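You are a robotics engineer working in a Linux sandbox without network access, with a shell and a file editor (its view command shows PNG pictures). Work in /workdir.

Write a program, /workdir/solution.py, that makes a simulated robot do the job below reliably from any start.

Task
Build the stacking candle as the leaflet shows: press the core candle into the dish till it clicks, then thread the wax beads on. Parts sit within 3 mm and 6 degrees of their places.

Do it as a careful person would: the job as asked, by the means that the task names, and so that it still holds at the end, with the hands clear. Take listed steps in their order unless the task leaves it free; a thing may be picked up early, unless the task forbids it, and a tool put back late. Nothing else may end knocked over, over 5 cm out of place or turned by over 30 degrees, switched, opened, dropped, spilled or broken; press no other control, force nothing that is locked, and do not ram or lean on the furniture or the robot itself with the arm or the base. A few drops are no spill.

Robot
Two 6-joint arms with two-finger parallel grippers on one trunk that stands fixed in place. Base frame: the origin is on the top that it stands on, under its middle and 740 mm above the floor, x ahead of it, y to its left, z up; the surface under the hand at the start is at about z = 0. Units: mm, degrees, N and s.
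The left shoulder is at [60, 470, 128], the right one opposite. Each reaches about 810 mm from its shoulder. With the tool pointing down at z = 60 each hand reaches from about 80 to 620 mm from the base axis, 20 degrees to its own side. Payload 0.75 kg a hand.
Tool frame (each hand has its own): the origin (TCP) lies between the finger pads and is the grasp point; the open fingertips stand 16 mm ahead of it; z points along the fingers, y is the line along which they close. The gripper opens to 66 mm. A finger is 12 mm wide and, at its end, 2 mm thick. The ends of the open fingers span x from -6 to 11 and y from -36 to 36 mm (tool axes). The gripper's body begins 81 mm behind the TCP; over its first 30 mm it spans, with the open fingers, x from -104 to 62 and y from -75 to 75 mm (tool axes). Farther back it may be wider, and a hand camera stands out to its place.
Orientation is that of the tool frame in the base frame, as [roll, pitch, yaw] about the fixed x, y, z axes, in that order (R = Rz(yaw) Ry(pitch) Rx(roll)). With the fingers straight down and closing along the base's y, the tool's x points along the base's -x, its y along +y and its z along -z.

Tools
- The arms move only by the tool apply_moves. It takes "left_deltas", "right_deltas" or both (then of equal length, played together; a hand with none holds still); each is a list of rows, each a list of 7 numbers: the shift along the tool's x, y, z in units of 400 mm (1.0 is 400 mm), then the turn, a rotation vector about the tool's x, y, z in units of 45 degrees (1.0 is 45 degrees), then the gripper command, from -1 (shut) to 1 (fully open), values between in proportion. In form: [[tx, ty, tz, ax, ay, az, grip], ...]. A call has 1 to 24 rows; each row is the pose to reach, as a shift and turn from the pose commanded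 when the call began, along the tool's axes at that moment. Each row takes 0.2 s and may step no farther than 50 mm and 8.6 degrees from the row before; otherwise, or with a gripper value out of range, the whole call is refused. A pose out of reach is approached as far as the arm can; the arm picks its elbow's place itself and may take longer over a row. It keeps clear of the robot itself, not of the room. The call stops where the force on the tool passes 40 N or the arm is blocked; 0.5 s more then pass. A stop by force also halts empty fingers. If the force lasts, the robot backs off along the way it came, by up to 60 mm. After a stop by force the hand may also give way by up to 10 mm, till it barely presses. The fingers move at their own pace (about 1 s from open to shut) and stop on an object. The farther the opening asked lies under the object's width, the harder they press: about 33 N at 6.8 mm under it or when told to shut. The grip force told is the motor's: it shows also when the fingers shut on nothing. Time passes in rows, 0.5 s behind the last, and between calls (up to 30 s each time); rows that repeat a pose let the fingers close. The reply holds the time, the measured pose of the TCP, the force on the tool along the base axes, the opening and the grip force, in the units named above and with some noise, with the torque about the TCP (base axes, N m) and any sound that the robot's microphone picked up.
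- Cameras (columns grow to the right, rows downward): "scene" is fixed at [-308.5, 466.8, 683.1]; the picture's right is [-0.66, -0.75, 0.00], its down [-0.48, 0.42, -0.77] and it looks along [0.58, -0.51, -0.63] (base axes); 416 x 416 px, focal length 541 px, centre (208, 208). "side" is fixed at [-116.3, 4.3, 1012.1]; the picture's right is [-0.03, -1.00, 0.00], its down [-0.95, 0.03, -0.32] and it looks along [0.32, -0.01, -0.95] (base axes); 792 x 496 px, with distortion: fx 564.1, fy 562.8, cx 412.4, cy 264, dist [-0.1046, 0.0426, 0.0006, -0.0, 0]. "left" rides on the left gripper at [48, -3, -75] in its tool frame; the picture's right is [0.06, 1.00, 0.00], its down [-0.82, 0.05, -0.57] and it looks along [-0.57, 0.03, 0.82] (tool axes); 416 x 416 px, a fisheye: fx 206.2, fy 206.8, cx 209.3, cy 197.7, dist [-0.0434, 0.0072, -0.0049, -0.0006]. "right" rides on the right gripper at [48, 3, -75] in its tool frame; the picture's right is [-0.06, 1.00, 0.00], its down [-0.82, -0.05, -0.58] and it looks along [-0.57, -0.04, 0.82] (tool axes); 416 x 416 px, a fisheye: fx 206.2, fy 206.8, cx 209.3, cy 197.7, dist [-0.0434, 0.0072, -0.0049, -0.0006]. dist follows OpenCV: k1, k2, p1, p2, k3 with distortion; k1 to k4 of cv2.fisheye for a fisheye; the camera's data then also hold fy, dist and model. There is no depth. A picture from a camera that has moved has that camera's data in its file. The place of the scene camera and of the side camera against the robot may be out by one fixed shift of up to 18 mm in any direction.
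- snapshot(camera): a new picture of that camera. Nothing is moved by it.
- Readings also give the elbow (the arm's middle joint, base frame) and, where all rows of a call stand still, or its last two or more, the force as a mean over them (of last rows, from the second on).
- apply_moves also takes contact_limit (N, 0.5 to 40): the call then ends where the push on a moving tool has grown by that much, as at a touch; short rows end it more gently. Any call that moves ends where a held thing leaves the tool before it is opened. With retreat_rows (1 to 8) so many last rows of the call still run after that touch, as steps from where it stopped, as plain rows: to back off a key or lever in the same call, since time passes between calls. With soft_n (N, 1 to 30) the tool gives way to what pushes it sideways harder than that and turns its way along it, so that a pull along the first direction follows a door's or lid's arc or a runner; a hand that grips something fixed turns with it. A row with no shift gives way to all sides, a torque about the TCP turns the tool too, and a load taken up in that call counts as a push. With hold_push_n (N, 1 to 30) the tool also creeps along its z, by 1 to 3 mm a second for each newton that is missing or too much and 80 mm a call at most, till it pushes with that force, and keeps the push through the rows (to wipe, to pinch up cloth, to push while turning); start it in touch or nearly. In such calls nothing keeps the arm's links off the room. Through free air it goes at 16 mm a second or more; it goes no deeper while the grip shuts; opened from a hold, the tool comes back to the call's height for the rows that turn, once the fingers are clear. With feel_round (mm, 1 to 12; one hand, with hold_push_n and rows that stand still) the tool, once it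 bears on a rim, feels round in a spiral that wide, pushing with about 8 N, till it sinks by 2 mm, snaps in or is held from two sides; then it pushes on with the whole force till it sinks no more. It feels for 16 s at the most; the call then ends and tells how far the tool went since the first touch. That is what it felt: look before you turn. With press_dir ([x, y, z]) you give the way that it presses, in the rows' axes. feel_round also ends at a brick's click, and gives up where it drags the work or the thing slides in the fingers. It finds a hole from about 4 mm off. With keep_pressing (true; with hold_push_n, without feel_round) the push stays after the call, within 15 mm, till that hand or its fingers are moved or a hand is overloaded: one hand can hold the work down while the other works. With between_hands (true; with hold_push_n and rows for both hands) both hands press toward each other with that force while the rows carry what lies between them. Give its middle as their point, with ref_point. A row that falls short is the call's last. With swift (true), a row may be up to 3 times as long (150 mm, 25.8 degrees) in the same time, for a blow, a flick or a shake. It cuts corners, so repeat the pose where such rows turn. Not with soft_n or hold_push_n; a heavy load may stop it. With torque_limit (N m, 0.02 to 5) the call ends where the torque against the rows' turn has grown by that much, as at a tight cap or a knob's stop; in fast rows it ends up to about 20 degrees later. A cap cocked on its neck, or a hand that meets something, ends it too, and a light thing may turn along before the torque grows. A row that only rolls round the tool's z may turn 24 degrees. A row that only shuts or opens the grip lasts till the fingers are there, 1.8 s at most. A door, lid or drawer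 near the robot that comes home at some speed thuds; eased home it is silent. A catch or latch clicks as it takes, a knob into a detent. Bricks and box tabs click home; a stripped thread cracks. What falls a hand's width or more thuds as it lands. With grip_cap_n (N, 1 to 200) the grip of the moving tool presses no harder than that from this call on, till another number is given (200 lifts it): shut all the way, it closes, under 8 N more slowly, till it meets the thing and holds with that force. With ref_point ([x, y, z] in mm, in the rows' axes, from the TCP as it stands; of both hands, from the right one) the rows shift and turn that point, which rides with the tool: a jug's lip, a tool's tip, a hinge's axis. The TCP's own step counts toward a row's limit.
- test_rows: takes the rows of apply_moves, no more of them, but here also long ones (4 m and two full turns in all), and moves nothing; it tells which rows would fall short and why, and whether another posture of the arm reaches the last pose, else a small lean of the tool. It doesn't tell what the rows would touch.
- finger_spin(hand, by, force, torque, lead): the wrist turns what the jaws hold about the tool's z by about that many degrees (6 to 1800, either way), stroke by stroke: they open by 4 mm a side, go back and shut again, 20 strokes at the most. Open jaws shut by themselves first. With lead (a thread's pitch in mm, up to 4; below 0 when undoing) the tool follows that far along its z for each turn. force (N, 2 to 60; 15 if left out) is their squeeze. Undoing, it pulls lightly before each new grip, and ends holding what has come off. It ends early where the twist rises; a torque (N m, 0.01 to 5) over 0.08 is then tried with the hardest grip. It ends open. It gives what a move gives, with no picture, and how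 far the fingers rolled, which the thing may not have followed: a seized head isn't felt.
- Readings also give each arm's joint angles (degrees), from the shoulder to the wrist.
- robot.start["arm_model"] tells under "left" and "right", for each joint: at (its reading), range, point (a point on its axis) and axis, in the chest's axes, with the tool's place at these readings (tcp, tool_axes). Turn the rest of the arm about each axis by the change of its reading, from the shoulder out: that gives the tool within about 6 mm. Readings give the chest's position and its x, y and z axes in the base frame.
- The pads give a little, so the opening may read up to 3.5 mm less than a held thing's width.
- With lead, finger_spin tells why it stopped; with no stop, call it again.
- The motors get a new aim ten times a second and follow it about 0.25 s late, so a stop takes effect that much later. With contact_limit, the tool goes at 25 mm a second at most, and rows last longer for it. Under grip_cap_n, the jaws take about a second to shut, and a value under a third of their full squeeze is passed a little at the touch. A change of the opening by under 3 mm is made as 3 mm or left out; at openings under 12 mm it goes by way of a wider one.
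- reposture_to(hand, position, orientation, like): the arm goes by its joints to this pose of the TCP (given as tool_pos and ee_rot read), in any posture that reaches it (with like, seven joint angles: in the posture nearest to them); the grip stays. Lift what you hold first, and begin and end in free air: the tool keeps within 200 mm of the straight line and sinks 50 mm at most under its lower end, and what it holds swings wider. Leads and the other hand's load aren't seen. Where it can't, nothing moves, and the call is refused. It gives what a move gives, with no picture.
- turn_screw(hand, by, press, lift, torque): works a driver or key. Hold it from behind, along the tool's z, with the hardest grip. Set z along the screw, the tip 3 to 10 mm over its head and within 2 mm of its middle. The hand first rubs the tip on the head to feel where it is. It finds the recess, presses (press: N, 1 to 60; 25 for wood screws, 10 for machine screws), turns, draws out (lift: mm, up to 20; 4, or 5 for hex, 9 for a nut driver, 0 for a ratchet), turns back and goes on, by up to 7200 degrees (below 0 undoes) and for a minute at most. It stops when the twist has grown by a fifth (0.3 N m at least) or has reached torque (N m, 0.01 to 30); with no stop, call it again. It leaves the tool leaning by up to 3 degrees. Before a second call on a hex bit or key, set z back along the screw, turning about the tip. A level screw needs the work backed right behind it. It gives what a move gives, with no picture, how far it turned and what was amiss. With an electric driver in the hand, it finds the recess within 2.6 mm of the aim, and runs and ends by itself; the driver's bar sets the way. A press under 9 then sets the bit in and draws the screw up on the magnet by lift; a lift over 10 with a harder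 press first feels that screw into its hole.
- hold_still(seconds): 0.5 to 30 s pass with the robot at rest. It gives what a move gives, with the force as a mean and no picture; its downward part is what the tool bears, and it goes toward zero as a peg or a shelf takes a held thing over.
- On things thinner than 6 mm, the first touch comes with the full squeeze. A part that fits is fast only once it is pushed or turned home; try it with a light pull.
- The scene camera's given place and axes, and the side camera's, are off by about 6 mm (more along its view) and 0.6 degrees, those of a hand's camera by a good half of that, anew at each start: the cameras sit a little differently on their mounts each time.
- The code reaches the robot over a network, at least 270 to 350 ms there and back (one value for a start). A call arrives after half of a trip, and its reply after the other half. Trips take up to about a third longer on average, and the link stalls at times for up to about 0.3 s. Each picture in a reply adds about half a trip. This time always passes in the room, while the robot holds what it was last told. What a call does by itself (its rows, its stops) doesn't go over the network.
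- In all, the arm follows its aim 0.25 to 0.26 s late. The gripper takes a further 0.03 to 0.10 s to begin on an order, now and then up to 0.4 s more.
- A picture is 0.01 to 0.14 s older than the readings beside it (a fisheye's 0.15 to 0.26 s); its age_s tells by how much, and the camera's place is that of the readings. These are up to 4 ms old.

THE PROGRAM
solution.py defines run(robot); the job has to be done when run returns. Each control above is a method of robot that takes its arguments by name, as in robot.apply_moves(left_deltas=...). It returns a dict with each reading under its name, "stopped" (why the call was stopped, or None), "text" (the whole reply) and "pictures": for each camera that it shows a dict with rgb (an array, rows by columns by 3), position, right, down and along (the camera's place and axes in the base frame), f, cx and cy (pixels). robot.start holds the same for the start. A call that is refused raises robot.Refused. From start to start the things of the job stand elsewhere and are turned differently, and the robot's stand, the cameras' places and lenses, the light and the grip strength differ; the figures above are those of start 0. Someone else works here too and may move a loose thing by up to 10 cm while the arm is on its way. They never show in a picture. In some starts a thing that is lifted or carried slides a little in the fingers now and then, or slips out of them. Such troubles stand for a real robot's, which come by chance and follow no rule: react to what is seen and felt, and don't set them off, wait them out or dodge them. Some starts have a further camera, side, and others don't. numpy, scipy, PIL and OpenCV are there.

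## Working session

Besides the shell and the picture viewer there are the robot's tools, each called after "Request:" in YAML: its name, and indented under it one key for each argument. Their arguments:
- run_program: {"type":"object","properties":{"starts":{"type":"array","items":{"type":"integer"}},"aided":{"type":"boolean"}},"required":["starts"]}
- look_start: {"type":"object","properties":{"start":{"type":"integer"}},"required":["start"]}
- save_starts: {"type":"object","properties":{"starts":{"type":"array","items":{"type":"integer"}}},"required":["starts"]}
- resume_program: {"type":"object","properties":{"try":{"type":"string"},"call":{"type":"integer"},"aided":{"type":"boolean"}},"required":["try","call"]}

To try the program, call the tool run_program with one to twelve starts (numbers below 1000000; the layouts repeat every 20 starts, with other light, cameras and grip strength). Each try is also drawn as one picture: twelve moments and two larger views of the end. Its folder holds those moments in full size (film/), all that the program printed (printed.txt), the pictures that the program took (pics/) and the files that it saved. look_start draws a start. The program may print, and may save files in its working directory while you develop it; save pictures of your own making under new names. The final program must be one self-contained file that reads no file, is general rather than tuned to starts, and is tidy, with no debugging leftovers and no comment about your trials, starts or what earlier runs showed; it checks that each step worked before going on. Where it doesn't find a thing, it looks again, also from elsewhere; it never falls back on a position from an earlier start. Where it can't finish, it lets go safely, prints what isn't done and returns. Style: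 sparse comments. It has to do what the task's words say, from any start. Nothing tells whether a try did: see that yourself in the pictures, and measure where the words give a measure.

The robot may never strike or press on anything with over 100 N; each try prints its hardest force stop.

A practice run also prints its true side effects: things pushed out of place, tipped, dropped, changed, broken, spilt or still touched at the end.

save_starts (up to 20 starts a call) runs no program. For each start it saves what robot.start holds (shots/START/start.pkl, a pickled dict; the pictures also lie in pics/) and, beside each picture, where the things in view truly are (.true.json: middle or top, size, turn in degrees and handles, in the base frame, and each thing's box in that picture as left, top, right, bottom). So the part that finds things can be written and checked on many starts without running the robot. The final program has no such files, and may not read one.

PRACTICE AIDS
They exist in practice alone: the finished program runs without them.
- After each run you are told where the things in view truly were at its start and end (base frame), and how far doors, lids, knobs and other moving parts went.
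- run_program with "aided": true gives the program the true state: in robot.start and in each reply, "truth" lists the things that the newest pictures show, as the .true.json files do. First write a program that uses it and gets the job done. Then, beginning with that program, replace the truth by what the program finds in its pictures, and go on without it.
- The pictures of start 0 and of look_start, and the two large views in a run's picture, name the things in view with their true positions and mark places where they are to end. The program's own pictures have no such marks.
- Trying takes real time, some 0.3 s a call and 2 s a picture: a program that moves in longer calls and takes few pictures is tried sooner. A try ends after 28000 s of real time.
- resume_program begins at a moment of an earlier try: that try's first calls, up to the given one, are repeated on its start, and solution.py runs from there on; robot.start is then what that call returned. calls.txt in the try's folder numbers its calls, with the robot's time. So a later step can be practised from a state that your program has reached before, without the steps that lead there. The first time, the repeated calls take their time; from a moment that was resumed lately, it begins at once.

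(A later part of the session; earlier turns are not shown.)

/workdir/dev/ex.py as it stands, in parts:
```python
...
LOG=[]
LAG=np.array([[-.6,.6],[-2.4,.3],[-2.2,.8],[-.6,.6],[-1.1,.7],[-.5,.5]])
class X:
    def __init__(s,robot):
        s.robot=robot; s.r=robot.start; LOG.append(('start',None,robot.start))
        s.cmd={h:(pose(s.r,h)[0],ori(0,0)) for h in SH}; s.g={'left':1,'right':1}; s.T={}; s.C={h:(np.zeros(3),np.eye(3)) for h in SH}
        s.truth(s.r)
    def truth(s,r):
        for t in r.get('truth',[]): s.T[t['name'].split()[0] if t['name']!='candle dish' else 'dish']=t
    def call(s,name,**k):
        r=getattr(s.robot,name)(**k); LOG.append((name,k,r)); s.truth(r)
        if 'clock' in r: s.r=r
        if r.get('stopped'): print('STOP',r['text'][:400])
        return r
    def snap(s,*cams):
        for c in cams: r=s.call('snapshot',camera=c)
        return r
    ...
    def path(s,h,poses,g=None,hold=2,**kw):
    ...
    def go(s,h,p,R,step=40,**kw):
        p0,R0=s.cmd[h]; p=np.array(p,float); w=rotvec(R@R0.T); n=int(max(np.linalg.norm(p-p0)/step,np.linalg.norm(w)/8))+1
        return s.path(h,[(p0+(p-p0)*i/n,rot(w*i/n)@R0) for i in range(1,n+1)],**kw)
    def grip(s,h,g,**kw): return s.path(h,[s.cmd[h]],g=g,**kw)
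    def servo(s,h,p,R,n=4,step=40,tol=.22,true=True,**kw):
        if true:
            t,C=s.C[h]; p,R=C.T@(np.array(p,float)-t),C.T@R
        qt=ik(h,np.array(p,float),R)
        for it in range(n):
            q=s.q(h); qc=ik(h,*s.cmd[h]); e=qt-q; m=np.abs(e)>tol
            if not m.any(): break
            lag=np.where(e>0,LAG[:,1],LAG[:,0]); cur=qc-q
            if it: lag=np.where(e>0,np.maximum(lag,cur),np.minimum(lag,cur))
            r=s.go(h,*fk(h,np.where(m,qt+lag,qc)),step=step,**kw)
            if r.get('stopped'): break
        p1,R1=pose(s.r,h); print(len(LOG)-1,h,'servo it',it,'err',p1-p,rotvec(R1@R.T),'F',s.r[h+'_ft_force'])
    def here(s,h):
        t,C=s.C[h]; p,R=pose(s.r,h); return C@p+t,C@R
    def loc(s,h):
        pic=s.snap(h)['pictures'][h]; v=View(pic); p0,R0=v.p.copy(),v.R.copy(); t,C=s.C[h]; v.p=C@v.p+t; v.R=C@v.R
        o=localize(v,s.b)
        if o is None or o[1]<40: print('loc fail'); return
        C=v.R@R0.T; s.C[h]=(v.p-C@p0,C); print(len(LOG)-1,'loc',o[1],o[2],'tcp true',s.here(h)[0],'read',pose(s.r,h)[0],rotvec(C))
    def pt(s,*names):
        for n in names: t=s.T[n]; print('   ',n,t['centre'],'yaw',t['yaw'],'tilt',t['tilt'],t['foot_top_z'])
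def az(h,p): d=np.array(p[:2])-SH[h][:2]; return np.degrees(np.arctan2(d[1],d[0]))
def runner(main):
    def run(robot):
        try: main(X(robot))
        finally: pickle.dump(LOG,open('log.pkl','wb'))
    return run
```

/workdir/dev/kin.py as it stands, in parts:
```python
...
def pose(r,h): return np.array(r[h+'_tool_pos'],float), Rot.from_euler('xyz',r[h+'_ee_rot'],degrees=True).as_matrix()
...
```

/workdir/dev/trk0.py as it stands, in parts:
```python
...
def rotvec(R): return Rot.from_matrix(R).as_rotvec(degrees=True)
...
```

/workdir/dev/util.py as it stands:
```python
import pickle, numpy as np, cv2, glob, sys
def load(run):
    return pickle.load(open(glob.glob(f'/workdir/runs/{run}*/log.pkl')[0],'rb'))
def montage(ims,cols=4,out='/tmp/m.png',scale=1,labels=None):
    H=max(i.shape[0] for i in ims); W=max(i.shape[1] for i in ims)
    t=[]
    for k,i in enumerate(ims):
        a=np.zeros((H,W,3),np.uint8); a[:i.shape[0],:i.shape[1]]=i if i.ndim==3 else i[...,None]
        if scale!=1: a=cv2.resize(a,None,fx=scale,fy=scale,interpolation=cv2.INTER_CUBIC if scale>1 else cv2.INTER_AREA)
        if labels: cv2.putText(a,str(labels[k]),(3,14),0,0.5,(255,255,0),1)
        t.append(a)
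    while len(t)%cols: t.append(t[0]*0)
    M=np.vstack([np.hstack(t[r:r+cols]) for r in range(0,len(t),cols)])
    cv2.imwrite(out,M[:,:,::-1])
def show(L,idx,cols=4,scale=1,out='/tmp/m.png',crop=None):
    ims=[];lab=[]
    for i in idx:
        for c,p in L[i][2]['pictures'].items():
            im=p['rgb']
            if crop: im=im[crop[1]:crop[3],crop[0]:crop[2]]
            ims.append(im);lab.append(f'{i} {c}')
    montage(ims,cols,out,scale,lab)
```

View /tmp/m.png

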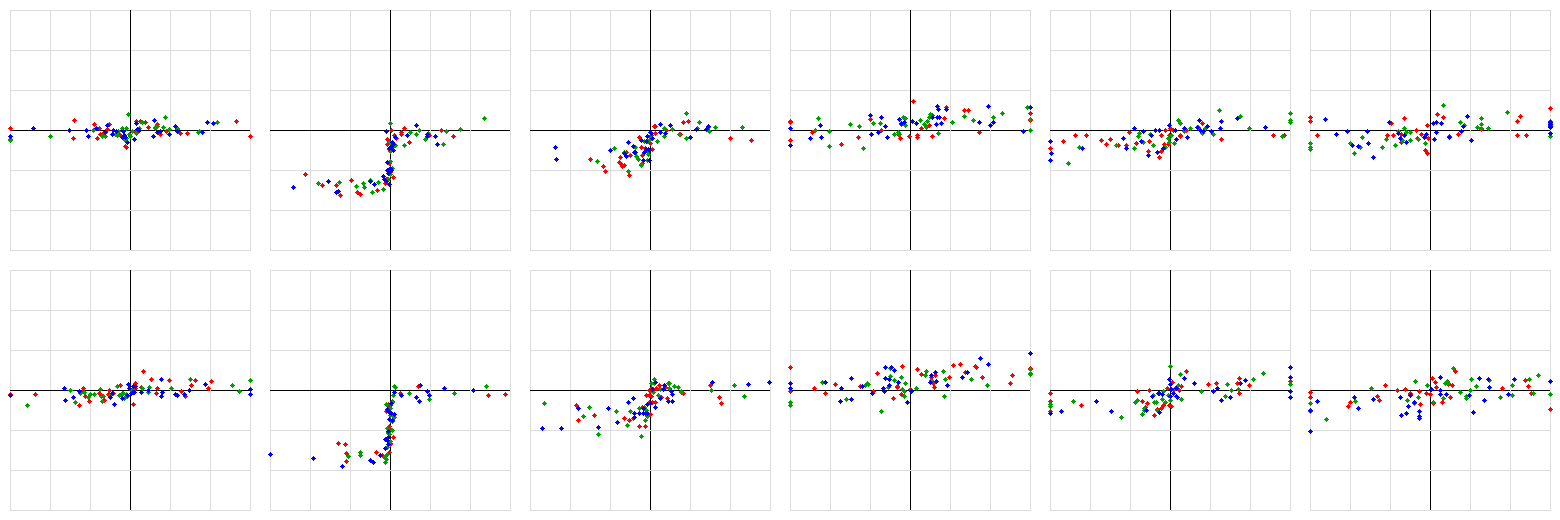

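```bash
cd /workdir/dev && cat > lag3.py <<'EOF'
import sys
from util import *; from trk0 import *
np.set_printoptions(precision=2,suppress=True,linewidth=220,formatter={'float':lambda v:f'{v:6.2f}'})
for run,h in(('009','left'),('007_start0','left'),('007_start0','right'),('010','left')):
  L=load(run)
  for mode in('cmd0','cmdm','measaxes','measaxes2'):
    r=L[0][2]; cmd=(pose(r,h)[0],ori(0,0)) if mode=='cmd0' else pose(r,h); last=r; out=[]
    for i,(n,k,r) in enumerate(L):
        if n=='reposture_to' and k['hand']==h: cmd=(np.array(k['position']),Rot.from_euler('xyz',k['orientation'],degrees=True).as_matrix())
        if n=='apply_moves' and h+'_deltas' in k:
            if 'out of reach' in r['text'] or r['stopped']: break
            row=np.array(k[h+'_deltas'][-1]); A=cmd[1] if 'cmd' in mode else pose(last,h)[1]
            cmd=(cmd[0]+A@row[:3]*400,cmd[1]@rot(row[3:6]*45) if mode!='measaxes2' else rot(A@row[3:6]*45)@cmd[1])
            q=ik(h,*pose(r,h)); qc=ik(h,*cmd)
            if qc is not None: out.append(qc-q)
        if 'clock' in r: last=r
    out=np.array(out); print(run,h,mode,len(out),out.mean(0),out.std(0))
EOF
python3 lag3.py
```

```text
009 left cmd0 23 [  0.03  -0.71   0.43  -0.73  -0.67   0.48] [  0.36   0.78   0.49   0.30   0.29   0.35]
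009 left cmdm 23 [  0.04  -0.55   0.23  -0.57  -0.09   0.20] [  0.36   0.77   0.51   0.39   0.30   0.39]
009 left measaxes 23 [  0.13  -0.55   0.51  -0.76  -0.28   0.50] [  0.34   0.85   0.70   0.41   0.30   0.40]
009 left measaxes2 23 [  0.50  -0.25   0.15  -1.54   0.61   1.02] [  0.35   0.85   0.64   0.50   0.27   0.43]
007_start0 left cmd0 11 [  0.25  -0.70   0.36  -0.27  -0.59   0.09] [  0.16   0.70   0.38   0.15   0.22   0.28]
007_start0 left cmdm 11 [  0.34  -0.25  -0.22  -0.48   0.06   0.21] [  0.13   0.72   0.37   0.30   0.21   0.25]
007_start0 left measaxes 11 [  0.48  -0.26   0.08  -0.51  -0.21   0.36] [  0.17   0.67   0.33   0.33   0.25   0.25]
007_start0 left measaxes2 11 [ -0.02  -0.60   0.69   0.68  -0.87  -0.00] [  0.34   1.05   1.16   0.89   1.22   0.56]
007_start0 right cmd0 11 [ -0.35  -0.77   0.44   0.44  -0.70  -0.06] [  0.17   0.83   0.71   0.12   0.42   0.25]
007_start0 right cmdm 11 [ -0.55  -0.41  -0.15   0.86  -0.03  -0.34] [  0.21   0.85   0.67   0.31   0.39   0.27]
007_start0 right measaxes 11 [ -0.67  -0.54   0.51   0.89  -0.55  -0.48] [  0.28   0.81   0.69   0.34   0.44   0.29]
007_start0 right measaxes2 11 [ -0.19  -0.57   0.63  -0.28  -0.66  -0.16] [  0.24   1.00   1.05   0.77   0.95   0.53]
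010 left cmd0 92 [ -0.02  -0.75  -0.33   0.13  -0.18  -0.06] [  0.16   0.57   0.40   0.25   0.30   0.26]
010 left cmdm 92 [ -0.02  -0.74  -0.35   0.13  -0.16  -0.06] [  0.16   0.56   0.37   0.26   0.27   0.26]
010 left measaxes 92 [ -0.03  -0.93  -0.12   0.13  -0.20  -0.07] [  0.16   0.60   0.41   0.26   0.32   0.26]
010 left measaxes2 92 [ -0.13  -0.89  -0.15   0.33  -0.10  -0.25] [  0.23   0.60   0.42   0.40   0.35   0.35]
```

```bash
cd /workdir && python3 - <<'EOF'
s=open('dev/ex.py').read()
s=s.replace("LAG=np.array([[-.6,.6],[-2.4,.3],[-2.2,.8],[-.6,.6],[-1.1,.7],[-.5,.5]])","LAG=np.array([[-.1,.1],[-1.5,-.05],[-.7,.05],[0,.25],[-.35,.05],[-.2,.1]])")
a=s.index("    def servo"); b=s.index("    def here")
s=s[:a]+'''    def sync(s,h):
        p,R=s.cmd[h]; s.call('reposture_to',hand=h,position=[float(v) for v in p],orientation=[float(v) for v in Rot.from_matrix(R).as_euler('xyz',degrees=True)],like=s.r[h+'_joint angles'])
    def servo(s,h,p,R,n=5,step=30,tol=np.array([.12,.15,.15,.4,.25,.5]),true=True,quiet=False,**kw):
        if true:
            t,C=s.C[h]; p,R=C.T@(np.array(p,float)-t),C.T@R
        qt=ik(h,np.array(p,float),R); prev=np.zeros(6)
        for it in range(n):
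            q=s.q(h); qc=ik(h,*s.cmd[h]); e=qt-q; m=np.abs(e)>tol
            if not m.any(): break
            lag=np.where(e>0,s.lag[h][:,1],s.lag[h][:,0]); cur=qc-q
            lag=np.where(e>0,np.maximum(lag,cur),np.minimum(lag,cur)) if it else lag
            q1=np.where(m,qt+lag,qc); p1,R1=fk(h,q1); p0,R0=s.cmd[h]; w=rotvec(R1@R0.T)
            k=int(max(np.linalg.norm(p1-p0)/step,np.linalg.norm(w)/5.3)*1.6)+2; t=np.arange(1,k+1)/k; t=t*t*(3-2*t)
            r=s.path(h,[(p0+(p1-p0)*u,rot(w*u)@R0) for u in t],hold=1 if k<24 else 0,**kw)
            if r.get('stopped'): break
            dq=s.q(h)-q; l=q1-s.q(h)
            for j in range(6):
                if abs(dq[j])>.25: s.lag[h][j,int(dq[j]>0)]+=.4*(l[j]-s.lag[h][j,int(dq[j]>0)])
        p1,R1=pose(s.r,h)
        if not quiet: print(len(LOG)-1,h,'servo it',it,'err',p1-p,rotvec(R1@R.T),'F',s.r[h+'_ft_force'])
'''+s[b:]
s=s.replace("s.truth(s.r)\n","s.truth(s.r); s.lag={h:LAG.copy() for h in SH}\n",1)
open('dev/ex.py','w').write(s)
EOF
cat > solution.py <<'EOF'
import sys; sys.path.insert(0,'/workdir/dev')
from ex import *
def main(x):
    D=np.array(x.T['dish']['centre']); x.b=[D[0],D[1],x.T['dish']['yaw']+90]; c=np.array(x.T['core']['centre']); h='left'
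    x.go(h,[340,350,300],ori(0,0)); x.sync(h)
    x.go('right',[330,-300,260],ori(50,30)); x.sync('right'); x.servo('right',[D[0]-50,D[1]-130,130],ori(75,40),n=1); x.loc('right')
    a=az(h,c)-25; R=ori(a,40); g=np.array([c[0],c[1],150.])
    x.go(h,g-R[:,2]*110+[0,0,40],R); x.loc(h)
    x.servo(h,g-R[:,2]*50,R); x.loc(h)
    x.servo(h,g+R[:,2]*2,R); x.loc(h)
    x.grip(h,-1); x.loc(h); x.pt('core','dish')
    for dz in(15,30,45,70): x.servo(h,g+[0,0,dz],R,n=1); x.snap(h); x.pt('core')
    R=ori(az(h,D)-25,40); g=np.array([D[0],D[1],150+50.])
    x.servo(h,g,R); x.loc(h); x.snap('right'); x.pt('core')
    for k in range(2):
        e=np.array(x.T['core']['centre'])-D; e[2]=0; g=x.here(h)[0]-e; g[2]=190
        x.servo(h,g,R); x.snap(h,'right'); x.pt('core')
    for z in (180,170,160,150):
        g[2]=z; x.servo(h,g,R,n=1); x.snap(h,'right'); x.pt('core','dish'); print(x.r['text'].split('right_tool_pos')[0][-0:].count('click'),x.r.get('sound'),x.r[h+'_mean force'])
    print(x.r['text'])
run=runner(main)
EOF
```

```text
(no output)
```

Request:
run_program:
  starts: [0]
  aided: true

```text
start 0: the program crashed; ended at 62 s after 47 calls; force stops 0; side effects: sc core is still touched; picture: runs/011_start0/film.png
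truly, at the start (base frame, mm): candle dish middle [296.0, 50.0, 26.0], turned -97.0 degrees; pink fluted bead middle [371.0, -245.0, 20.0], turned -133.0 degrees; yellow hexagon bead middle [252.0, -121.0, 21.0], turned -3.0 degrees; green ball bead middle [170.0, 33.0, 29.0], turned 17.0 degrees; white disc bead middle [162.0, 257.0, 14.0], turned -56.0 degrees; purple square bead middle [207.0, -237.0, 13.0], turned -10.0 degrees; orange disc bead middle [280.0, 248.0, 19.0], turned -170.0 degrees; blue cone bead middle [409.0, -60.0, 25.0], turned -139.0 degrees; core candle middle [381.0, 171.0, 113.0], turned -97.0 degrees; grooved post middle [408.0, -395.0, 81.0], turned -90.0 degrees; grooved post middle [348.0, -395.0, 81.0], turned -90.0 degrees; grooved post middle [288.0, -395.0, 81.0], turned -90.0 degrees; lantern roof middle [368.0, -520.0, 40.0], turned -90.0 degrees; grooved post middle [228.0, -395.0, 81.0], turned -90.0 degrees; beeswax candle middle [233.0, -480.0, 43.0], turned -90.0 degrees; candle cup middle [233.0, -570.0, 24.0], turned -90.0 degrees
truly, at the end (base frame, mm): candle dish middle [296.0, 50.0, 26.0], turned -97.0 degrees; pink fluted bead middle [371.0, -245.0, 20.0], turned -133.0 degrees; yellow hexagon bead middle [252.0, -121.0, 21.0], turned -3.0 degrees; green ball bead middle [170.0, 33.0, 29.0], turned 17.0 degrees; white disc bead middle [162.0, 257.0, 14.0], turned -56.0 degrees; purple square bead middle [207.0, -237.0, 13.0], turned -10.0 degrees; orange disc bead middle [280.0, 248.0, 19.0], turned -170.0 degrees; blue cone bead middle [409.0, -60.0, 25.0], turned -139.0 degrees; core candle middle [296.0, 51.0, 143.0], turned -110.0 degrees; stacking candle work board middle [296.0, 50.0, 17.0], turned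 -97.0 degrees; stacking candle leaflet middle [582.0, -20.0, 133.0], turned -90.0 degrees; grooved post middle [228.0, -395.0, 81.0], turned -90.0 degrees; grooved post middle [288.0, -395.0, 81.0], turned -90.0 degrees; grooved post middle [348.0, -395.0, 81.0], turned -90.0 degrees; grooved post middle [408.0, -395.0, 81.0], turned -90.0 degrees; beeswax candle middle [233.0, -480.0, 43.0], turned -90.0 degrees
] [ 0.1 -0.1  0. ] F [1.3, -0.3, 3.6]
10 loc 82 94 tcp true [368.1 201.2 187.7] read [365.7 203.8 181.4] [-1.2 -0.9  0.8]
15 left servo it 4 err [ 0.6 -0.4  1. ] [-0.1 -0.2 -0.2] F [6.3, -2.7, 0.8]
16 loc 65 70 tcp true [383.2 172.3 147. ] read [378.6 172.7 142.3] [-1.2 -0.7  1. ]
18 loc 56 61 tcp true [382.6 173.3 146.6] read [378.2 171.8 142.6] [-1.5 -0.9  0.9]
    core [381.0, 171.0, 113.0] yaw -97.0 tilt 0 [11.0, 216.0]
    dish [296.0, 50.0, 26.0] yaw -97.0 tilt 0 [11.0, 41.0]
19 left servo it 0 err [ 0.7  0.1 -4.8] [ 0.6  0.1 -0. ] F [0.3, 0.9, -5.3]
    core [380.0, 169.0, 127.0] yaw -97.0 tilt 2 [25.0, 230.0]
21 left servo it 0 err [ 0.1 -0.4 -2. ] [ 0.4  0.1 -0.2] F [-0.4, 0.0, -4.9]
    core [380.0, 168.0, 146.0] yaw -97.0 tilt 2 [43.0, 248.0]
23 left servo it 0 err [-0.   0.  -0.7] [ 0.3  0.2 -0. ] F [-0.8, 0.2, -5.6]
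    core [379.0, 167.0, 162.0] yaw -97.0 tilt 1 [60.0, 265.0]
25 left servo it 0 err [-0.5  0.1 -0.7] [ 0.1  0.2 -0.3] F [-1.2, -0.7, -5.0]
    core [379.0, 166.0, 187.0] yaw -97.0 tilt 1 [84.0, 290.0]
28 left servo it 2 err [ 1.1  0.2 -1. ] [ 0.1 -0.   0.2] F [-4.9, 6.0, -1.5]
29 loc 76 84 tcp true [293.6  46.3 198.2] read [291.5  48.8 193.3] [-1.8 -0.2  0.5]
    core [293.0, 46.0, 165.0] yaw -111.0 tilt 1 [62.0, 267.0]
35 left servo it 4 err [-0.1 -0.3 -0.4] [ 0.1 -0.1  0.3] F [4.6, -5.7, 1.1]
    core [296.0, 51.0, 156.0] yaw -110.0 tilt 2 [53.0, 259.0]
42 left servo it 4 err [ 0.   0.3 -0.8] [ 0.1  0.  -0.1] F [3.2, -4.1, -0.5]
    core [296.0, 50.0, 156.0] yaw -110.0 tilt 1 [53.0, 258.0]
45 left servo it 0 err [ 0.   0.8 -1.5] [0.2 0.3 0.3] F [-1.7, 2.3, 0.6]
    core [296.0, 51.0, 143.0] yaw -110.0 tilt 2 [41.0, 246.0]
    dish [296.0, 50.0, 26.0] yaw -97.0 tilt 0 [11.0, 41.0]
Traceback (most recent call last):
  File "/workdir/dev/ex.py", line 68, in run
    try: main(X(robot))
         ~~~~^^^^^^^^^^
  File "solution.py", line 19, in main
    g[2]=z; x.servo(h,g,R,n=1); x.snap(h,'right'); x.pt('core','dish'); print(x.r['text'].split('right_tool_pos')[0][-0:].count('click'),x.r.get('sound'),x.r[h+'_mean force'])
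                                                                                                                                                          ~~~^^^^^^^^^^^^^^^^^
KeyError: 'left_mean force'
```

```bash
cd /workdir && cat > solution.py <<'EOF'
import sys; sys.path.insert(0,'/workdir/dev')
from ex import *
def extra(r): return [l for l in r['text'].split('\n') if not l.startswith(('left_','right_','chest','clock','left joints','right joints'))]
def main(x):
    D=np.array(x.T['dish']['centre']); x.b=[D[0],D[1],x.T['dish']['yaw']+90]; c=np.array(x.T['core']['centre']); h='left'
    x.go(h,[340,350,300],ori(0,0)); x.sync(h)
    x.go('right',[330,-300,260],ori(50,30)); x.sync('right'); x.servo('right',[D[0]-50,D[1]-130,130],ori(75,40),n=1); x.loc('right')
    a=az(h,c)-25; R=ori(a,40); g=np.array([c[0],c[1],150.])
    x.go(h,g-R[:,2]*110+[0,0,40],R); x.loc(h)
    x.servo(h,g-R[:,2]*50,R,n=2,quiet=1); x.loc(h)
    x.servo(h,g+R[:,2]*2,R,n=2,quiet=1)
    x.grip(h,-1)
    for dz in(15,30,70): x.servo(h,g+[0,0,dz],R,n=1,quiet=1)
    R=ori(az(h,D)-25,40); g=np.array([D[0],D[1],150+50.])
    x.servo(h,g,R,quiet=1); x.loc(h); x.snap('right')
    e=np.array(x.T['core']['centre'])-D; e[2]=0; g=x.here(h)[0]-e; g[2]=185
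    x.servo(h,g,R); x.snap(h,'right'); x.pt('core')
    for z in (178,171,164,157,150,143,136,129):
        g[2]=z; x.servo(h,g,R,n=1); print(extra(x.r)); x.snap(h,'right'); x.pt('core','dish')
run=runner(main)
EOF
```

```text
(no output)
```

Request:
run_program:
  starts: [0]
  aided: true

```text
start 0: the program ran to its end; ended at 64 s after 52 calls; force stops 0; side effects: sc core is still touched; picture: runs/012_start0/film.png
truly, at the start (base frame, mm): candle dish middle [296.0, 50.0, 26.0], turned -97.0 degrees; pink fluted bead middle [371.0, -245.0, 20.0], turned -133.0 degrees; yellow hexagon bead middle [252.0, -121.0, 21.0], turned -3.0 degrees; green ball bead middle [170.0, 33.0, 29.0], turned 17.0 degrees; white disc bead middle [162.0, 257.0, 14.0], turned -56.0 degrees; purple square bead middle [207.0, -237.0, 13.0], turned -10.0 degrees; orange disc bead middle [280.0, 248.0, 19.0], turned -170.0 degrees; blue cone bead middle [409.0, -60.0, 25.0], turned -139.0 degrees; core candle middle [381.0, 171.0, 113.0], turned -97.0 degrees; grooved post middle [408.0, -395.0, 81.0], turned -90.0 degrees; grooved post middle [348.0, -395.0, 81.0], turned -90.0 degrees; grooved post middle [288.0, -395.0, 81.0], turned -90.0 degrees; lantern roof middle [368.0, -520.0, 40.0], turned -90.0 degrees; grooved post middle [228.0, -395.0, 81.0], turned -90.0 degrees; beeswax candle middle [233.0, -480.0, 43.0], turned -90.0 degrees; candle cup middle [233.0, -570.0, 24.0], turned -90.0 degrees
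truly, at the end (base frame, mm): candle dish middle [296.0, 50.0, 26.0], turned -97.0 degrees; pink fluted bead middle [371.0, -245.0, 20.0], turned -133.0 degrees; yellow hexagon bead middle [252.0, -121.0, 21.0], turned -3.0 degrees; green ball bead middle [170.0, 33.0, 29.0], turned 17.0 degrees; white disc bead middle [162.0, 257.0, 14.0], turned -56.0 degrees; purple square bead middle [207.0, -237.0, 13.0], turned -10.0 degrees; orange disc bead middle [280.0, 248.0, 19.0], turned -170.0 degrees; blue cone bead middle [409.0, -60.0, 25.0], turned -139.0 degrees; core candle middle [296.0, 50.0, 125.0], turned -111.0 degrees; stacking candle work board middle [296.0, 50.0, 17.0], turned -97.0 degrees; stacking candle leaflet middle [582.0, -20.0, 133.0], turned -90.0 degrees; grooved post middle [228.0, -395.0, 81.0], turned -90.0 degrees; grooved post middle [288.0, -395.0, 81.0], turned -90.0 degrees; grooved post middle [348.0, -395.0, 81.0], turned -90.0 degrees; grooved post middle [408.0, -395.0, 81.0], turned -90.0 degrees; beeswax candle middle [233.0, -480.0, 43.0], turned -90.0 degrees
5 right servo it 0 err [-2.3 -3.7 -5.6] [-0.6  0.5 -0.1] F [-1.7, -5.6, 0.2]
6 loc 107 109 tcp true [241.5 -82.3 131.8] read [243.7 -83.7 124.4] [ 2.5  2.1 -4.2]
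8 loc 122 129 tcp true [357.4 236.7 277.2] read [355.4 234.7 271.9] [-2.  -1.1 -0. ]
10 loc 81 94 tcp true [367.6 199.4 187.8] read [365.1 202.1 181.5] [-1.2 -0.9  0.8]
20 loc 75 81 tcp true [292.   50.2 196.2] read [290.7  53.  191.3] [-1.8 -0.4  0.6]
26 left servo it 4 err [-1.1  0.8 -2.6] [0.5 0.1 0. ] F [3.5, -4.5, -0.4]
    core [295.0, 51.0, 151.0] yaw -115.0 tilt 1 [48.0, 253.0]
29 left servo it 0 err [-0.6 -0.   0.2] [ 0.2  0.1 -0.3] F [1.2, -1.1, 2.5]
[]
    core [296.0, 51.0, 146.0] yaw -115.0 tilt 1 [43.0, 248.0]
    dish [296.0, 50.0, 26.0] yaw -97.0 tilt 0 [11.0, 41.0]
32 left servo it 0 err [ 0.1  0.1 -0.5] [ 0.2  0.1 -0.1] F [1.7, -1.0, 3.2]
[]
    core [297.0, 51.0, 138.0] yaw -114.0 tilt 1 [36.0, 241.0]
    dish [296.0, 50.0, 26.0] yaw -97.0 tilt 0 [11.0, 41.0]
35 left servo it 0 err [-0.2 -0.7 -0.4] [ 0.2  0.1 -0.2] F [0.6, -1.7, 3.9]
[]
    core [297.0, 51.0, 131.0] yaw -114.0 tilt 0 [29.0, 234.0]
    dish [296.0, 50.0, 26.0] yaw -97.0 tilt 0 [11.0, 41.0]
38 left servo it 0 err [-0.1 -0.9  1.4] [-0.1  0.1  0. ] F [1.9, -0.1, 6.5]
[]
    core [297.0, 51.0, 127.0] yaw -114.0 tilt 0 [24.0, 229.0]
    dish [296.0, 50.0, 26.0] yaw -97.0 tilt 0 [11.0, 41.0]
41 left servo it 0 err [ 0.5 -3.1  8.2] [-1.2 -0.1  0.4] F [2.8, -3.1, 12.3]
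[]
    core [298.0, 49.0, 126.0] yaw -113.0 tilt 1 [24.0, 229.0]
    dish [296.0, 50.0, 26.0] yaw -97.0 tilt 0 [11.0, 41.0]
44 left servo it 0 err [-0.  -3.3 13.9] [-1.8 -1.1  0.4] F [0.4, -1.7, 20.2]
['heard: snap']
    core [297.0, 49.0, 125.0] yaw -112.0 tilt 1 [23.0, 228.0]
    dish [296.0, 50.0, 26.0] yaw -97.0 tilt 0 [11.0, 41.0]
47 left servo it 0 err [-0.2 -3.5 20.5] [-2.5 -1.3 -0.1] F [0.6, -1.6, 21.9]
[]
    core [297.0, 49.0, 125.0] yaw -112.0 tilt 1 [23.0, 228.0]
    dish [296.0, 50.0, 26.0] yaw -97.0 tilt 0 [11.0, 41.0]
50 left servo it 0 err [-0.5 -3.2 22.4] [-2.  -1.9 -0.4] F [-0.4, -3.1, 22.2]
[]
    core [297.0, 50.0, 125.0] yaw -111.0 tilt 0 [23.0, 228.0]
    dish [296.0, 50.0, 26.0] yaw -97.0 tilt 0 [11.0, 41.0]
```

```bash
cd /workdir/dev && python3 -c "
from util import *
L=load('012')
print([(i,k.get('camera')) for i,(n,k,r) in enumerate(L) if n=='snapshot'])
show(L,[10,20,27,28,45,46],cols=3,scale=1.25)
print(L[44][2].keys())
"
```

```text
[(6, 'right'), (8, 'left'), (10, 'left'), (20, 'left'), (21, 'right'), (27, 'left'), (28, 'right'), (30, 'left'), (31, 'right'), (33, 'left'), (34, 'right'), (36, 'left'), (37, 'right'), (39, 'left'), (40, 'right'), (42, 'left'), (43, 'right'), (45, 'left'), (46, 'right'), (48, 'left'), (49, 'right'), (51, 'left'), (52, 'right')]
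dict_keys(['stopped', 'text', 'clock', 'left_tool_pos', 'left_ee_rot', 'left_ft_force', 'left_torque', 'left_gripper_width', 'left_grip_force', 'left_joint angles', 'left_elbow', 'right_tool_pos', 'right_ee_rot', 'right_ft_force', 'right_torque', 'right_gripper_width', 'right_grip_force', 'right_joint angles', 'right_elbow', "left joints allow a turn about the tool's z of", 'chest position', 'chest axes', 'heard', 'truth', 'pictures'])
```

View /tmp/m.png

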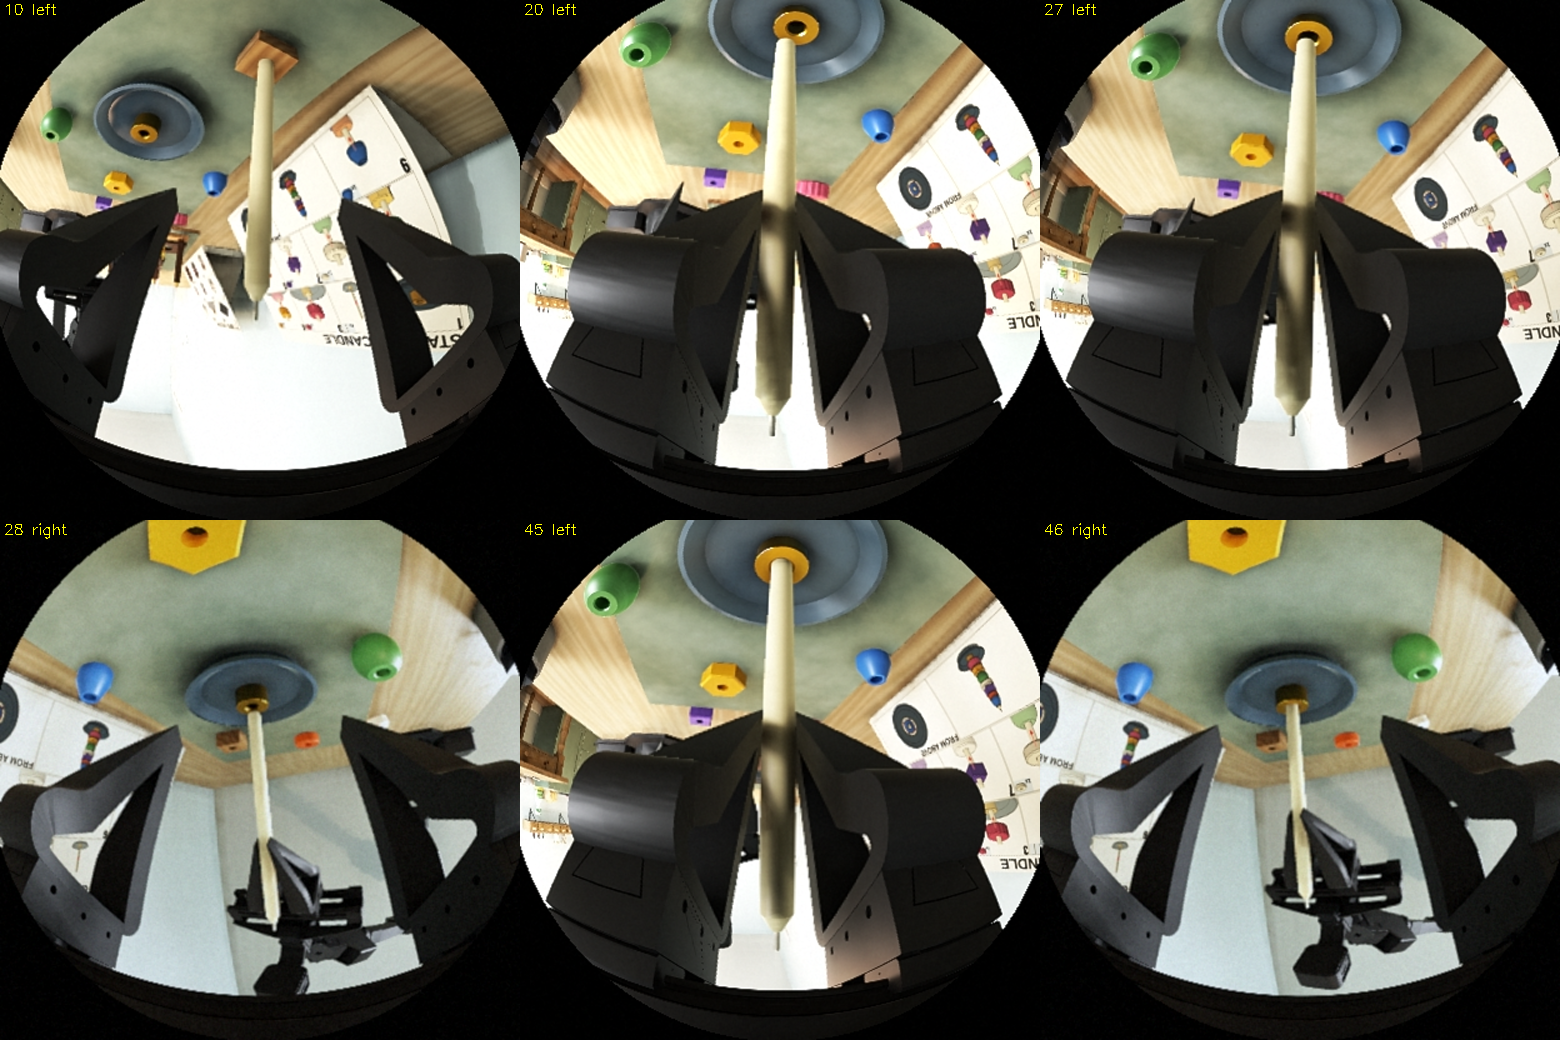

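```bash
cd /workdir && cat > solution.py <<'EOF'
import sys; sys.path.insert(0,'/workdir/dev')
from ex import *
def extra(r): return [l for l in r['text'].split('\n') if not l.startswith(('left_','right_','chest','clock','left joints','right joints'))]
def main(x):
    x.g['left']=-1; x.snap('side')
    D=np.array(x.T['dish']['centre']); x.b=[D[0],D[1],x.T['dish']['yaw']+90]; h='left'
    for k in SH: x.cmd[k]=pose(x.r,k)
    x.call('apply_moves',left_deltas=[[0,0,0,0,0,0,1]]*5); x.g[h]=1; x.sync(h); x.sync('right')
    p,R=x.cmd[h]; x.go(h,p-R[:,2]*90,R); x.go(h,[D[0]-70,D[1]+130,230],ori(-60,40)); x.loc(h); x.pt('core','dish')
    h='right'; c=np.array(x.T['yellow']['centre']); R=ori(87,35)
    x.go(h,c+[0,0,120],R); x.loc(h)
    x.servo(h,c-R[:,2]*55,R,n=2); x.loc(h)
    x.servo(h,c+[0,0,7],R,n=3); x.snap(h); x.grip(h,-1); print(x.r[h+'_gripper_width'],x.r[h+'_grip_force'],x.r[h+'_ft_force']); x.snap(h,'left'); x.pt('yellow')
    x.servo(h,c+[0,0,60],R,n=1); x.snap(h); x.pt('yellow')
    x.go(h,c+[0,0,260],R); x.servo(h,[D[0],D[1],275],R,n=2); x.loc(h); x.snap('left'); x.pt('yellow')
    g=x.here(h)[0]-x.T['yellow']['centre']+[D[0],D[1],250]; x.servo(h,g,R); x.snap(h,'left'); x.pt('yellow')
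    for k in range(5):
        g[2]-=10; x.servo(h,g,R,n=1); x.snap(h,'left'); x.pt('yellow','core','dish')
    x.grip(h,.95,hold=4); print(extra(x.r)); x.snap(h,'left'); x.pt('yellow','core','dish')
    x.go(h,g-R[:,2]*90,R)
run=runner(main)
EOF
```

```text
(no output)
```

Request:
resume_program:
  try: "012_start0"
  call: 44
  aided: true

```text
start 0: the program ran to its end; ended at 118 s after 52 calls; force stops 0; side effects: none; picture: runs/013_start0/film.png
truly, at the start (base frame, mm): candle dish middle [296.0, 50.0, 26.0], turned -97.0 degrees; pink fluted bead middle [371.0, -245.0, 20.0], turned -133.0 degrees; yellow hexagon bead middle [252.0, -121.0, 21.0], turned -3.0 degrees; green ball bead middle [170.0, 33.0, 29.0], turned 17.0 degrees; white disc bead middle [162.0, 257.0, 14.0], turned -56.0 degrees; purple square bead middle [207.0, -237.0, 13.0], turned -10.0 degrees; orange disc bead middle [280.0, 248.0, 19.0], turned -170.0 degrees; blue cone bead middle [409.0, -60.0, 25.0], turned -139.0 degrees; core candle middle [381.0, 171.0, 113.0], turned -97.0 degrees; grooved post middle [408.0, -395.0, 81.0], turned -90.0 degrees; grooved post middle [348.0, -395.0, 81.0], turned -90.0 degrees; grooved post middle [288.0, -395.0, 81.0], turned -90.0 degrees; lantern roof middle [368.0, -520.0, 40.0], turned -90.0 degrees; grooved post middle [228.0, -395.0, 81.0], turned -90.0 degrees; beeswax candle middle [233.0, -480.0, 43.0], turned -90.0 degrees; candle cup middle [233.0, -570.0, 24.0], turned -90.0 degrees
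truly, at the end (base frame, mm): candle dish middle [296.0, 50.0, 26.0], turned -97.0 degrees; pink fluted bead middle [371.0, -245.0, 20.0], turned -133.0 degrees; yellow hexagon bead middle [296.0, 50.0, 51.0], turned 0.0 degrees; green ball bead middle [170.0, 33.0, 29.0], turned 17.0 degrees; white disc bead middle [162.0, 257.0, 14.0], turned -56.0 degrees; purple square bead middle [207.0, -237.0, 13.0], turned -10.0 degrees; orange disc bead middle [280.0, 248.0, 19.0], turned -170.0 degrees; blue cone bead middle [409.0, -61.0, 25.0], turned -139.0 degrees; core candle middle [296.0, 50.0, 126.0], turned -112.0 degrees; stacking candle work board middle [296.0, 50.0, 17.0], turned -97.0 degrees; stacking candle leaflet middle [582.0, -20.0, 133.0], turned -90.0 degrees; grooved post middle [288.0, -395.0, 81.0], turned -90.0 degrees; grooved post middle [348.0, -395.0, 81.0], turned -90.0 degrees; grooved post middle [228.0, -395.0, 81.0], turned -90.0 degrees
 tilt 0 [23.0, 228.0]
    dish [296.0, 50.0, 26.0] yaw -97.0 tilt 0 [11.0, 41.0]
9 loc 104 104 tcp true [ 244.7 -120.5  130.6] read [ 247.6 -123.2  124. ] [ 2.   1.4 -4.5]
11 right servo it 1 err [-0.2 -2.  -2.5] [-0.2  0.3  0.1] F [5.1, 3.8, -1.4]
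12 loc 81 82 tcp true [ 255.3 -157.3   63.2] read [ 257.1 -158.8   58.3] [ 1.4  0.8 -4.8]
15 right servo it 2 err [1.2 2.6 3. ] [ 0.8 -0.5 -0.2] F [3.0, 5.7, 9.8]
51.8 32.7 [2.5, 2.7, 11.2]
    yellow [256.0, -121.0, 21.0] yaw -1.0 tilt 0 [11.0, 31.0]
20 right servo it 0 err [-1.5 -1.3 -3.4] [-0.4  0.1 -0. ] F [-0.5, -0.7, -5.4]
    yellow [251.0, -121.0, 69.0] yaw -1.0 tilt 1 [59.0, 80.0]
24 right servo it 1 err [0.1 0.7 0.7] [-0.2  0.   0. ] F [-4.7, -10.6, -5.4]
25 loc 110 111 tcp true [271.1  54.6 275.1] read [277.5  56.8 266. ] [ 2.3  1.9 -3.2]
    yellow [276.0, 58.0, 267.0] yaw 0.0 tilt 2 [256.0, 278.0]
31 right servo it 4 err [ 0.6 -0.4  2.8] [ 0.1 -0.2  0.2] F [4.6, 10.3, 2.9]
    yellow [298.0, 50.0, 253.0] yaw -1.0 tilt 1 [243.0, 264.0]
34 right servo it 0 err [ 1.5 -0.2  0.9] [-0.1 -0.1 -0.4] F [5.8, 9.9, 3.5]
    yellow [299.0, 50.0, 242.0] yaw -2.0 tilt 1 [231.0, 252.0]
    core [296.0, 50.0, 126.0] yaw -112.0 tilt 0 [23.0, 228.0]
    dish [296.0, 50.0, 26.0] yaw -97.0 tilt 0 [11.0, 41.0]
37 right servo it 0 err [ 0.8  0.  -1.6] [-0.4 -0.1 -0.1] F [4.5, 9.4, 2.9]
    yellow [299.0, 50.0, 228.0] yaw -2.0 tilt 1 [218.0, 239.0]
    core [296.0, 50.0, 126.0] yaw -112.0 tilt 0 [23.0, 228.0]
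    dish [296.0, 50.0, 26.0] yaw -97.0 tilt 0 [11.0, 41.0]
40 right servo it 0 err [-1.   0.7 -0. ] [ 0.1  0.3 -0.1] F [4.4, 8.9, 5.2]
    yellow [298.0, 50.0, 221.0] yaw -2.0 tilt 1 [210.0, 231.0]
    core [296.0, 50.0, 126.0] yaw -112.0 tilt 0 [23.0, 228.0]
    dish [296.0, 50.0, 26.0] yaw -97.0 tilt 0 [11.0, 41.0]
43 right servo it 0 err [-1.5  0.6  1.2] [0.  0.  0.1] F [2.1, 6.5, 2.0]
    yellow [297.0, 50.0, 212.0] yaw -1.0 tilt 1 [201.0, 222.0]
    core [296.0, 50.0, 126.0] yaw -112.0 tilt 0 [23.0, 228.0]
    dish [296.0, 50.0, 26.0] yaw -97.0 tilt 0 [11.0, 41.0]
46 right servo it 0 err [-2.2  1.1  1.2] [ 0.2 -0.2  0.3] F [1.3, 8.2, 3.0]
    yellow [298.0, 50.0, 202.0] yaw -1.0 tilt 1 [192.0, 212.0]
    core [296.0, 50.0, 126.0] yaw -112.0 tilt 0 [23.0, 228.0]
    dish [296.0, 50.0, 26.0] yaw -97.0 tilt 0 [11.0, 41.0]
['heard: thud']
    yellow [296.0, 50.0, 51.0] yaw 0.0 tilt 0 [41.0, 61.0]
    core [296.0, 50.0, 126.0] yaw -112.0 tilt 0 [23.0, 228.0]
    dish [296.0, 50.0, 26.0] yaw -97.0 tilt 0 [11.0, 41.0]
```

```bash
cd /workdir/dev && python3 -c "
from util import *
L=load('013')
print([(i,k.get('camera')) for i,(n,k,r) in enumerate(L) if n=='snapshot'])
show(L,[12,18,21,25,26,32,33,47,48],cols=3,scale=1.25)
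"
```

```text
[(1, 'side'), (7, 'left'), (9, 'right'), (12, 'right'), (16, 'right'), (18, 'right'), (19, 'left'), (21, 'right'), (25, 'right'), (26, 'left'), (32, 'right'), (33, 'left'), (35, 'right'), (36, 'left'), (38, 'right'), (39, 'left'), (41, 'right'), (42, 'left'), (44, 'right'), (45, 'left'), (47, 'right'), (48, 'left'), (50, 'right'), (51, 'left')]
```

View /tmp/m.png

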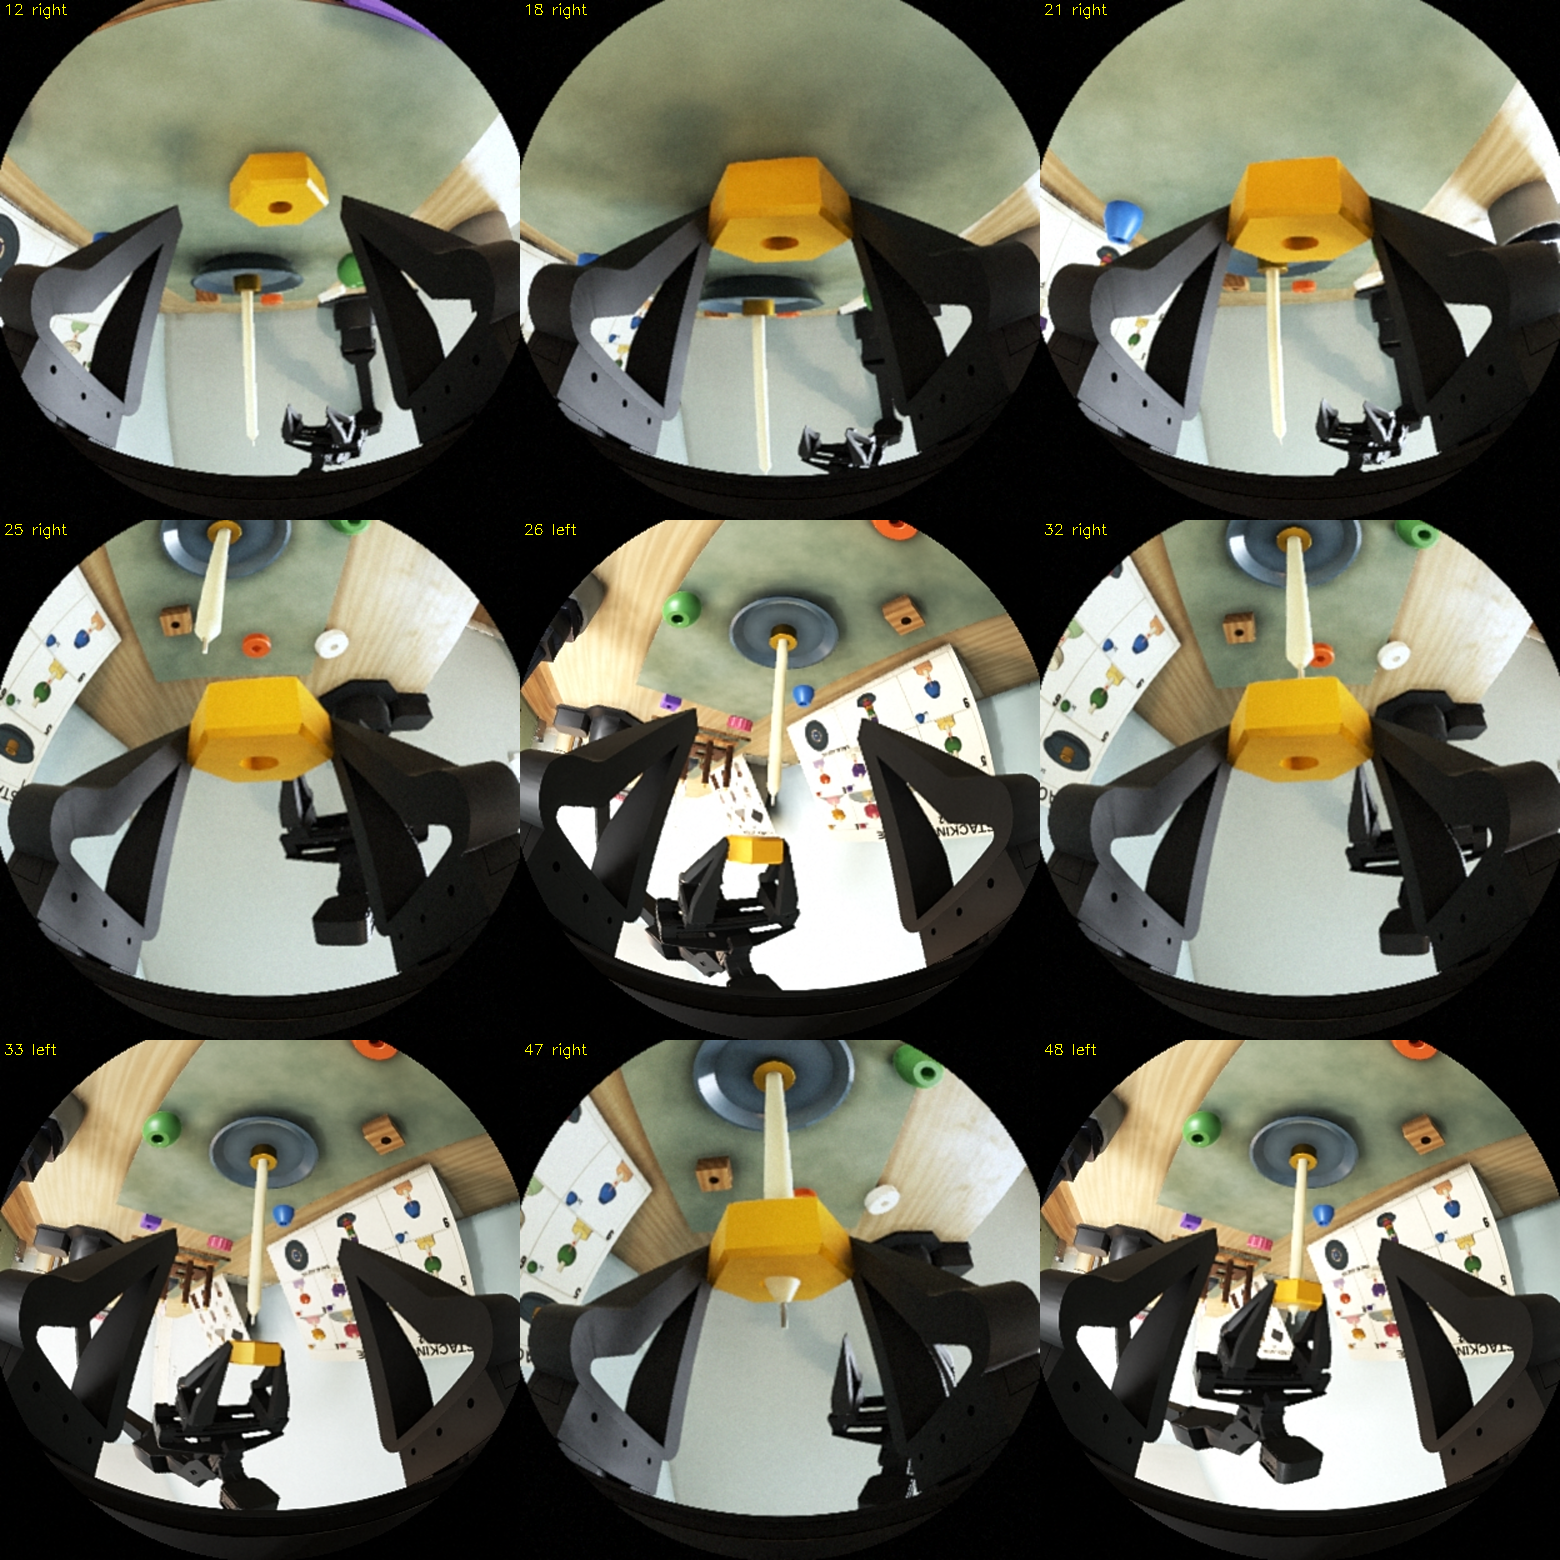

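```bash
cd /workdir && cat > solution.py <<'EOF'
import sys; sys.path.insert(0,'/workdir/dev')
from ex import *
def extra(r): return [l for l in r['text'].split('\n') if not l.startswith(('left_','right_','chest','clock','left joints','right joints'))]
def main(x):
    x.g['right']=-1; x.snap('side')
    D=np.array(x.T['dish']['centre']); x.b=[D[0],D[1],x.T['dish']['yaw']+90]; h='right'
    for k in SH: x.cmd[k]=pose(x.r,k); x.sync(k)
    x.loc(h); x.loc(h); g,R=x.here(h); R=ori(87,35); x.pt('yellow')
    for k in range(9):
        g[2]-=12; x.servo(h,g,R,n=1); x.snap(h,'left'); x.pt('yellow','core')
    for k in range(3):
        g[2]+=30; x.servo(h,g,R,n=1,quiet=1)
    for k in range(5):
        g[1]+=4; x.servo(h,g,R,n=1); x.snap('left'); x.pt('yellow','core','dish')
    x.grip(h,.95,hold=4); print(extra(x.r)); x.snap(h,'left'); x.pt('yellow','core','dish')
    x.go(h,g-R[:,2]*90,R)
run=runner(main)
EOF
tail -8 runs/013_start0/calls.txt | cut -c1-150
```

```text
89 110.5 s snapshot
90 112.1 s apply_moves
91 112.5 s snapshot
92 113.0 s snapshot
93 115.2 s apply_moves
94 115.5 s snapshot
95 116.1 s snapshot
96 118.1 s apply_moves
```

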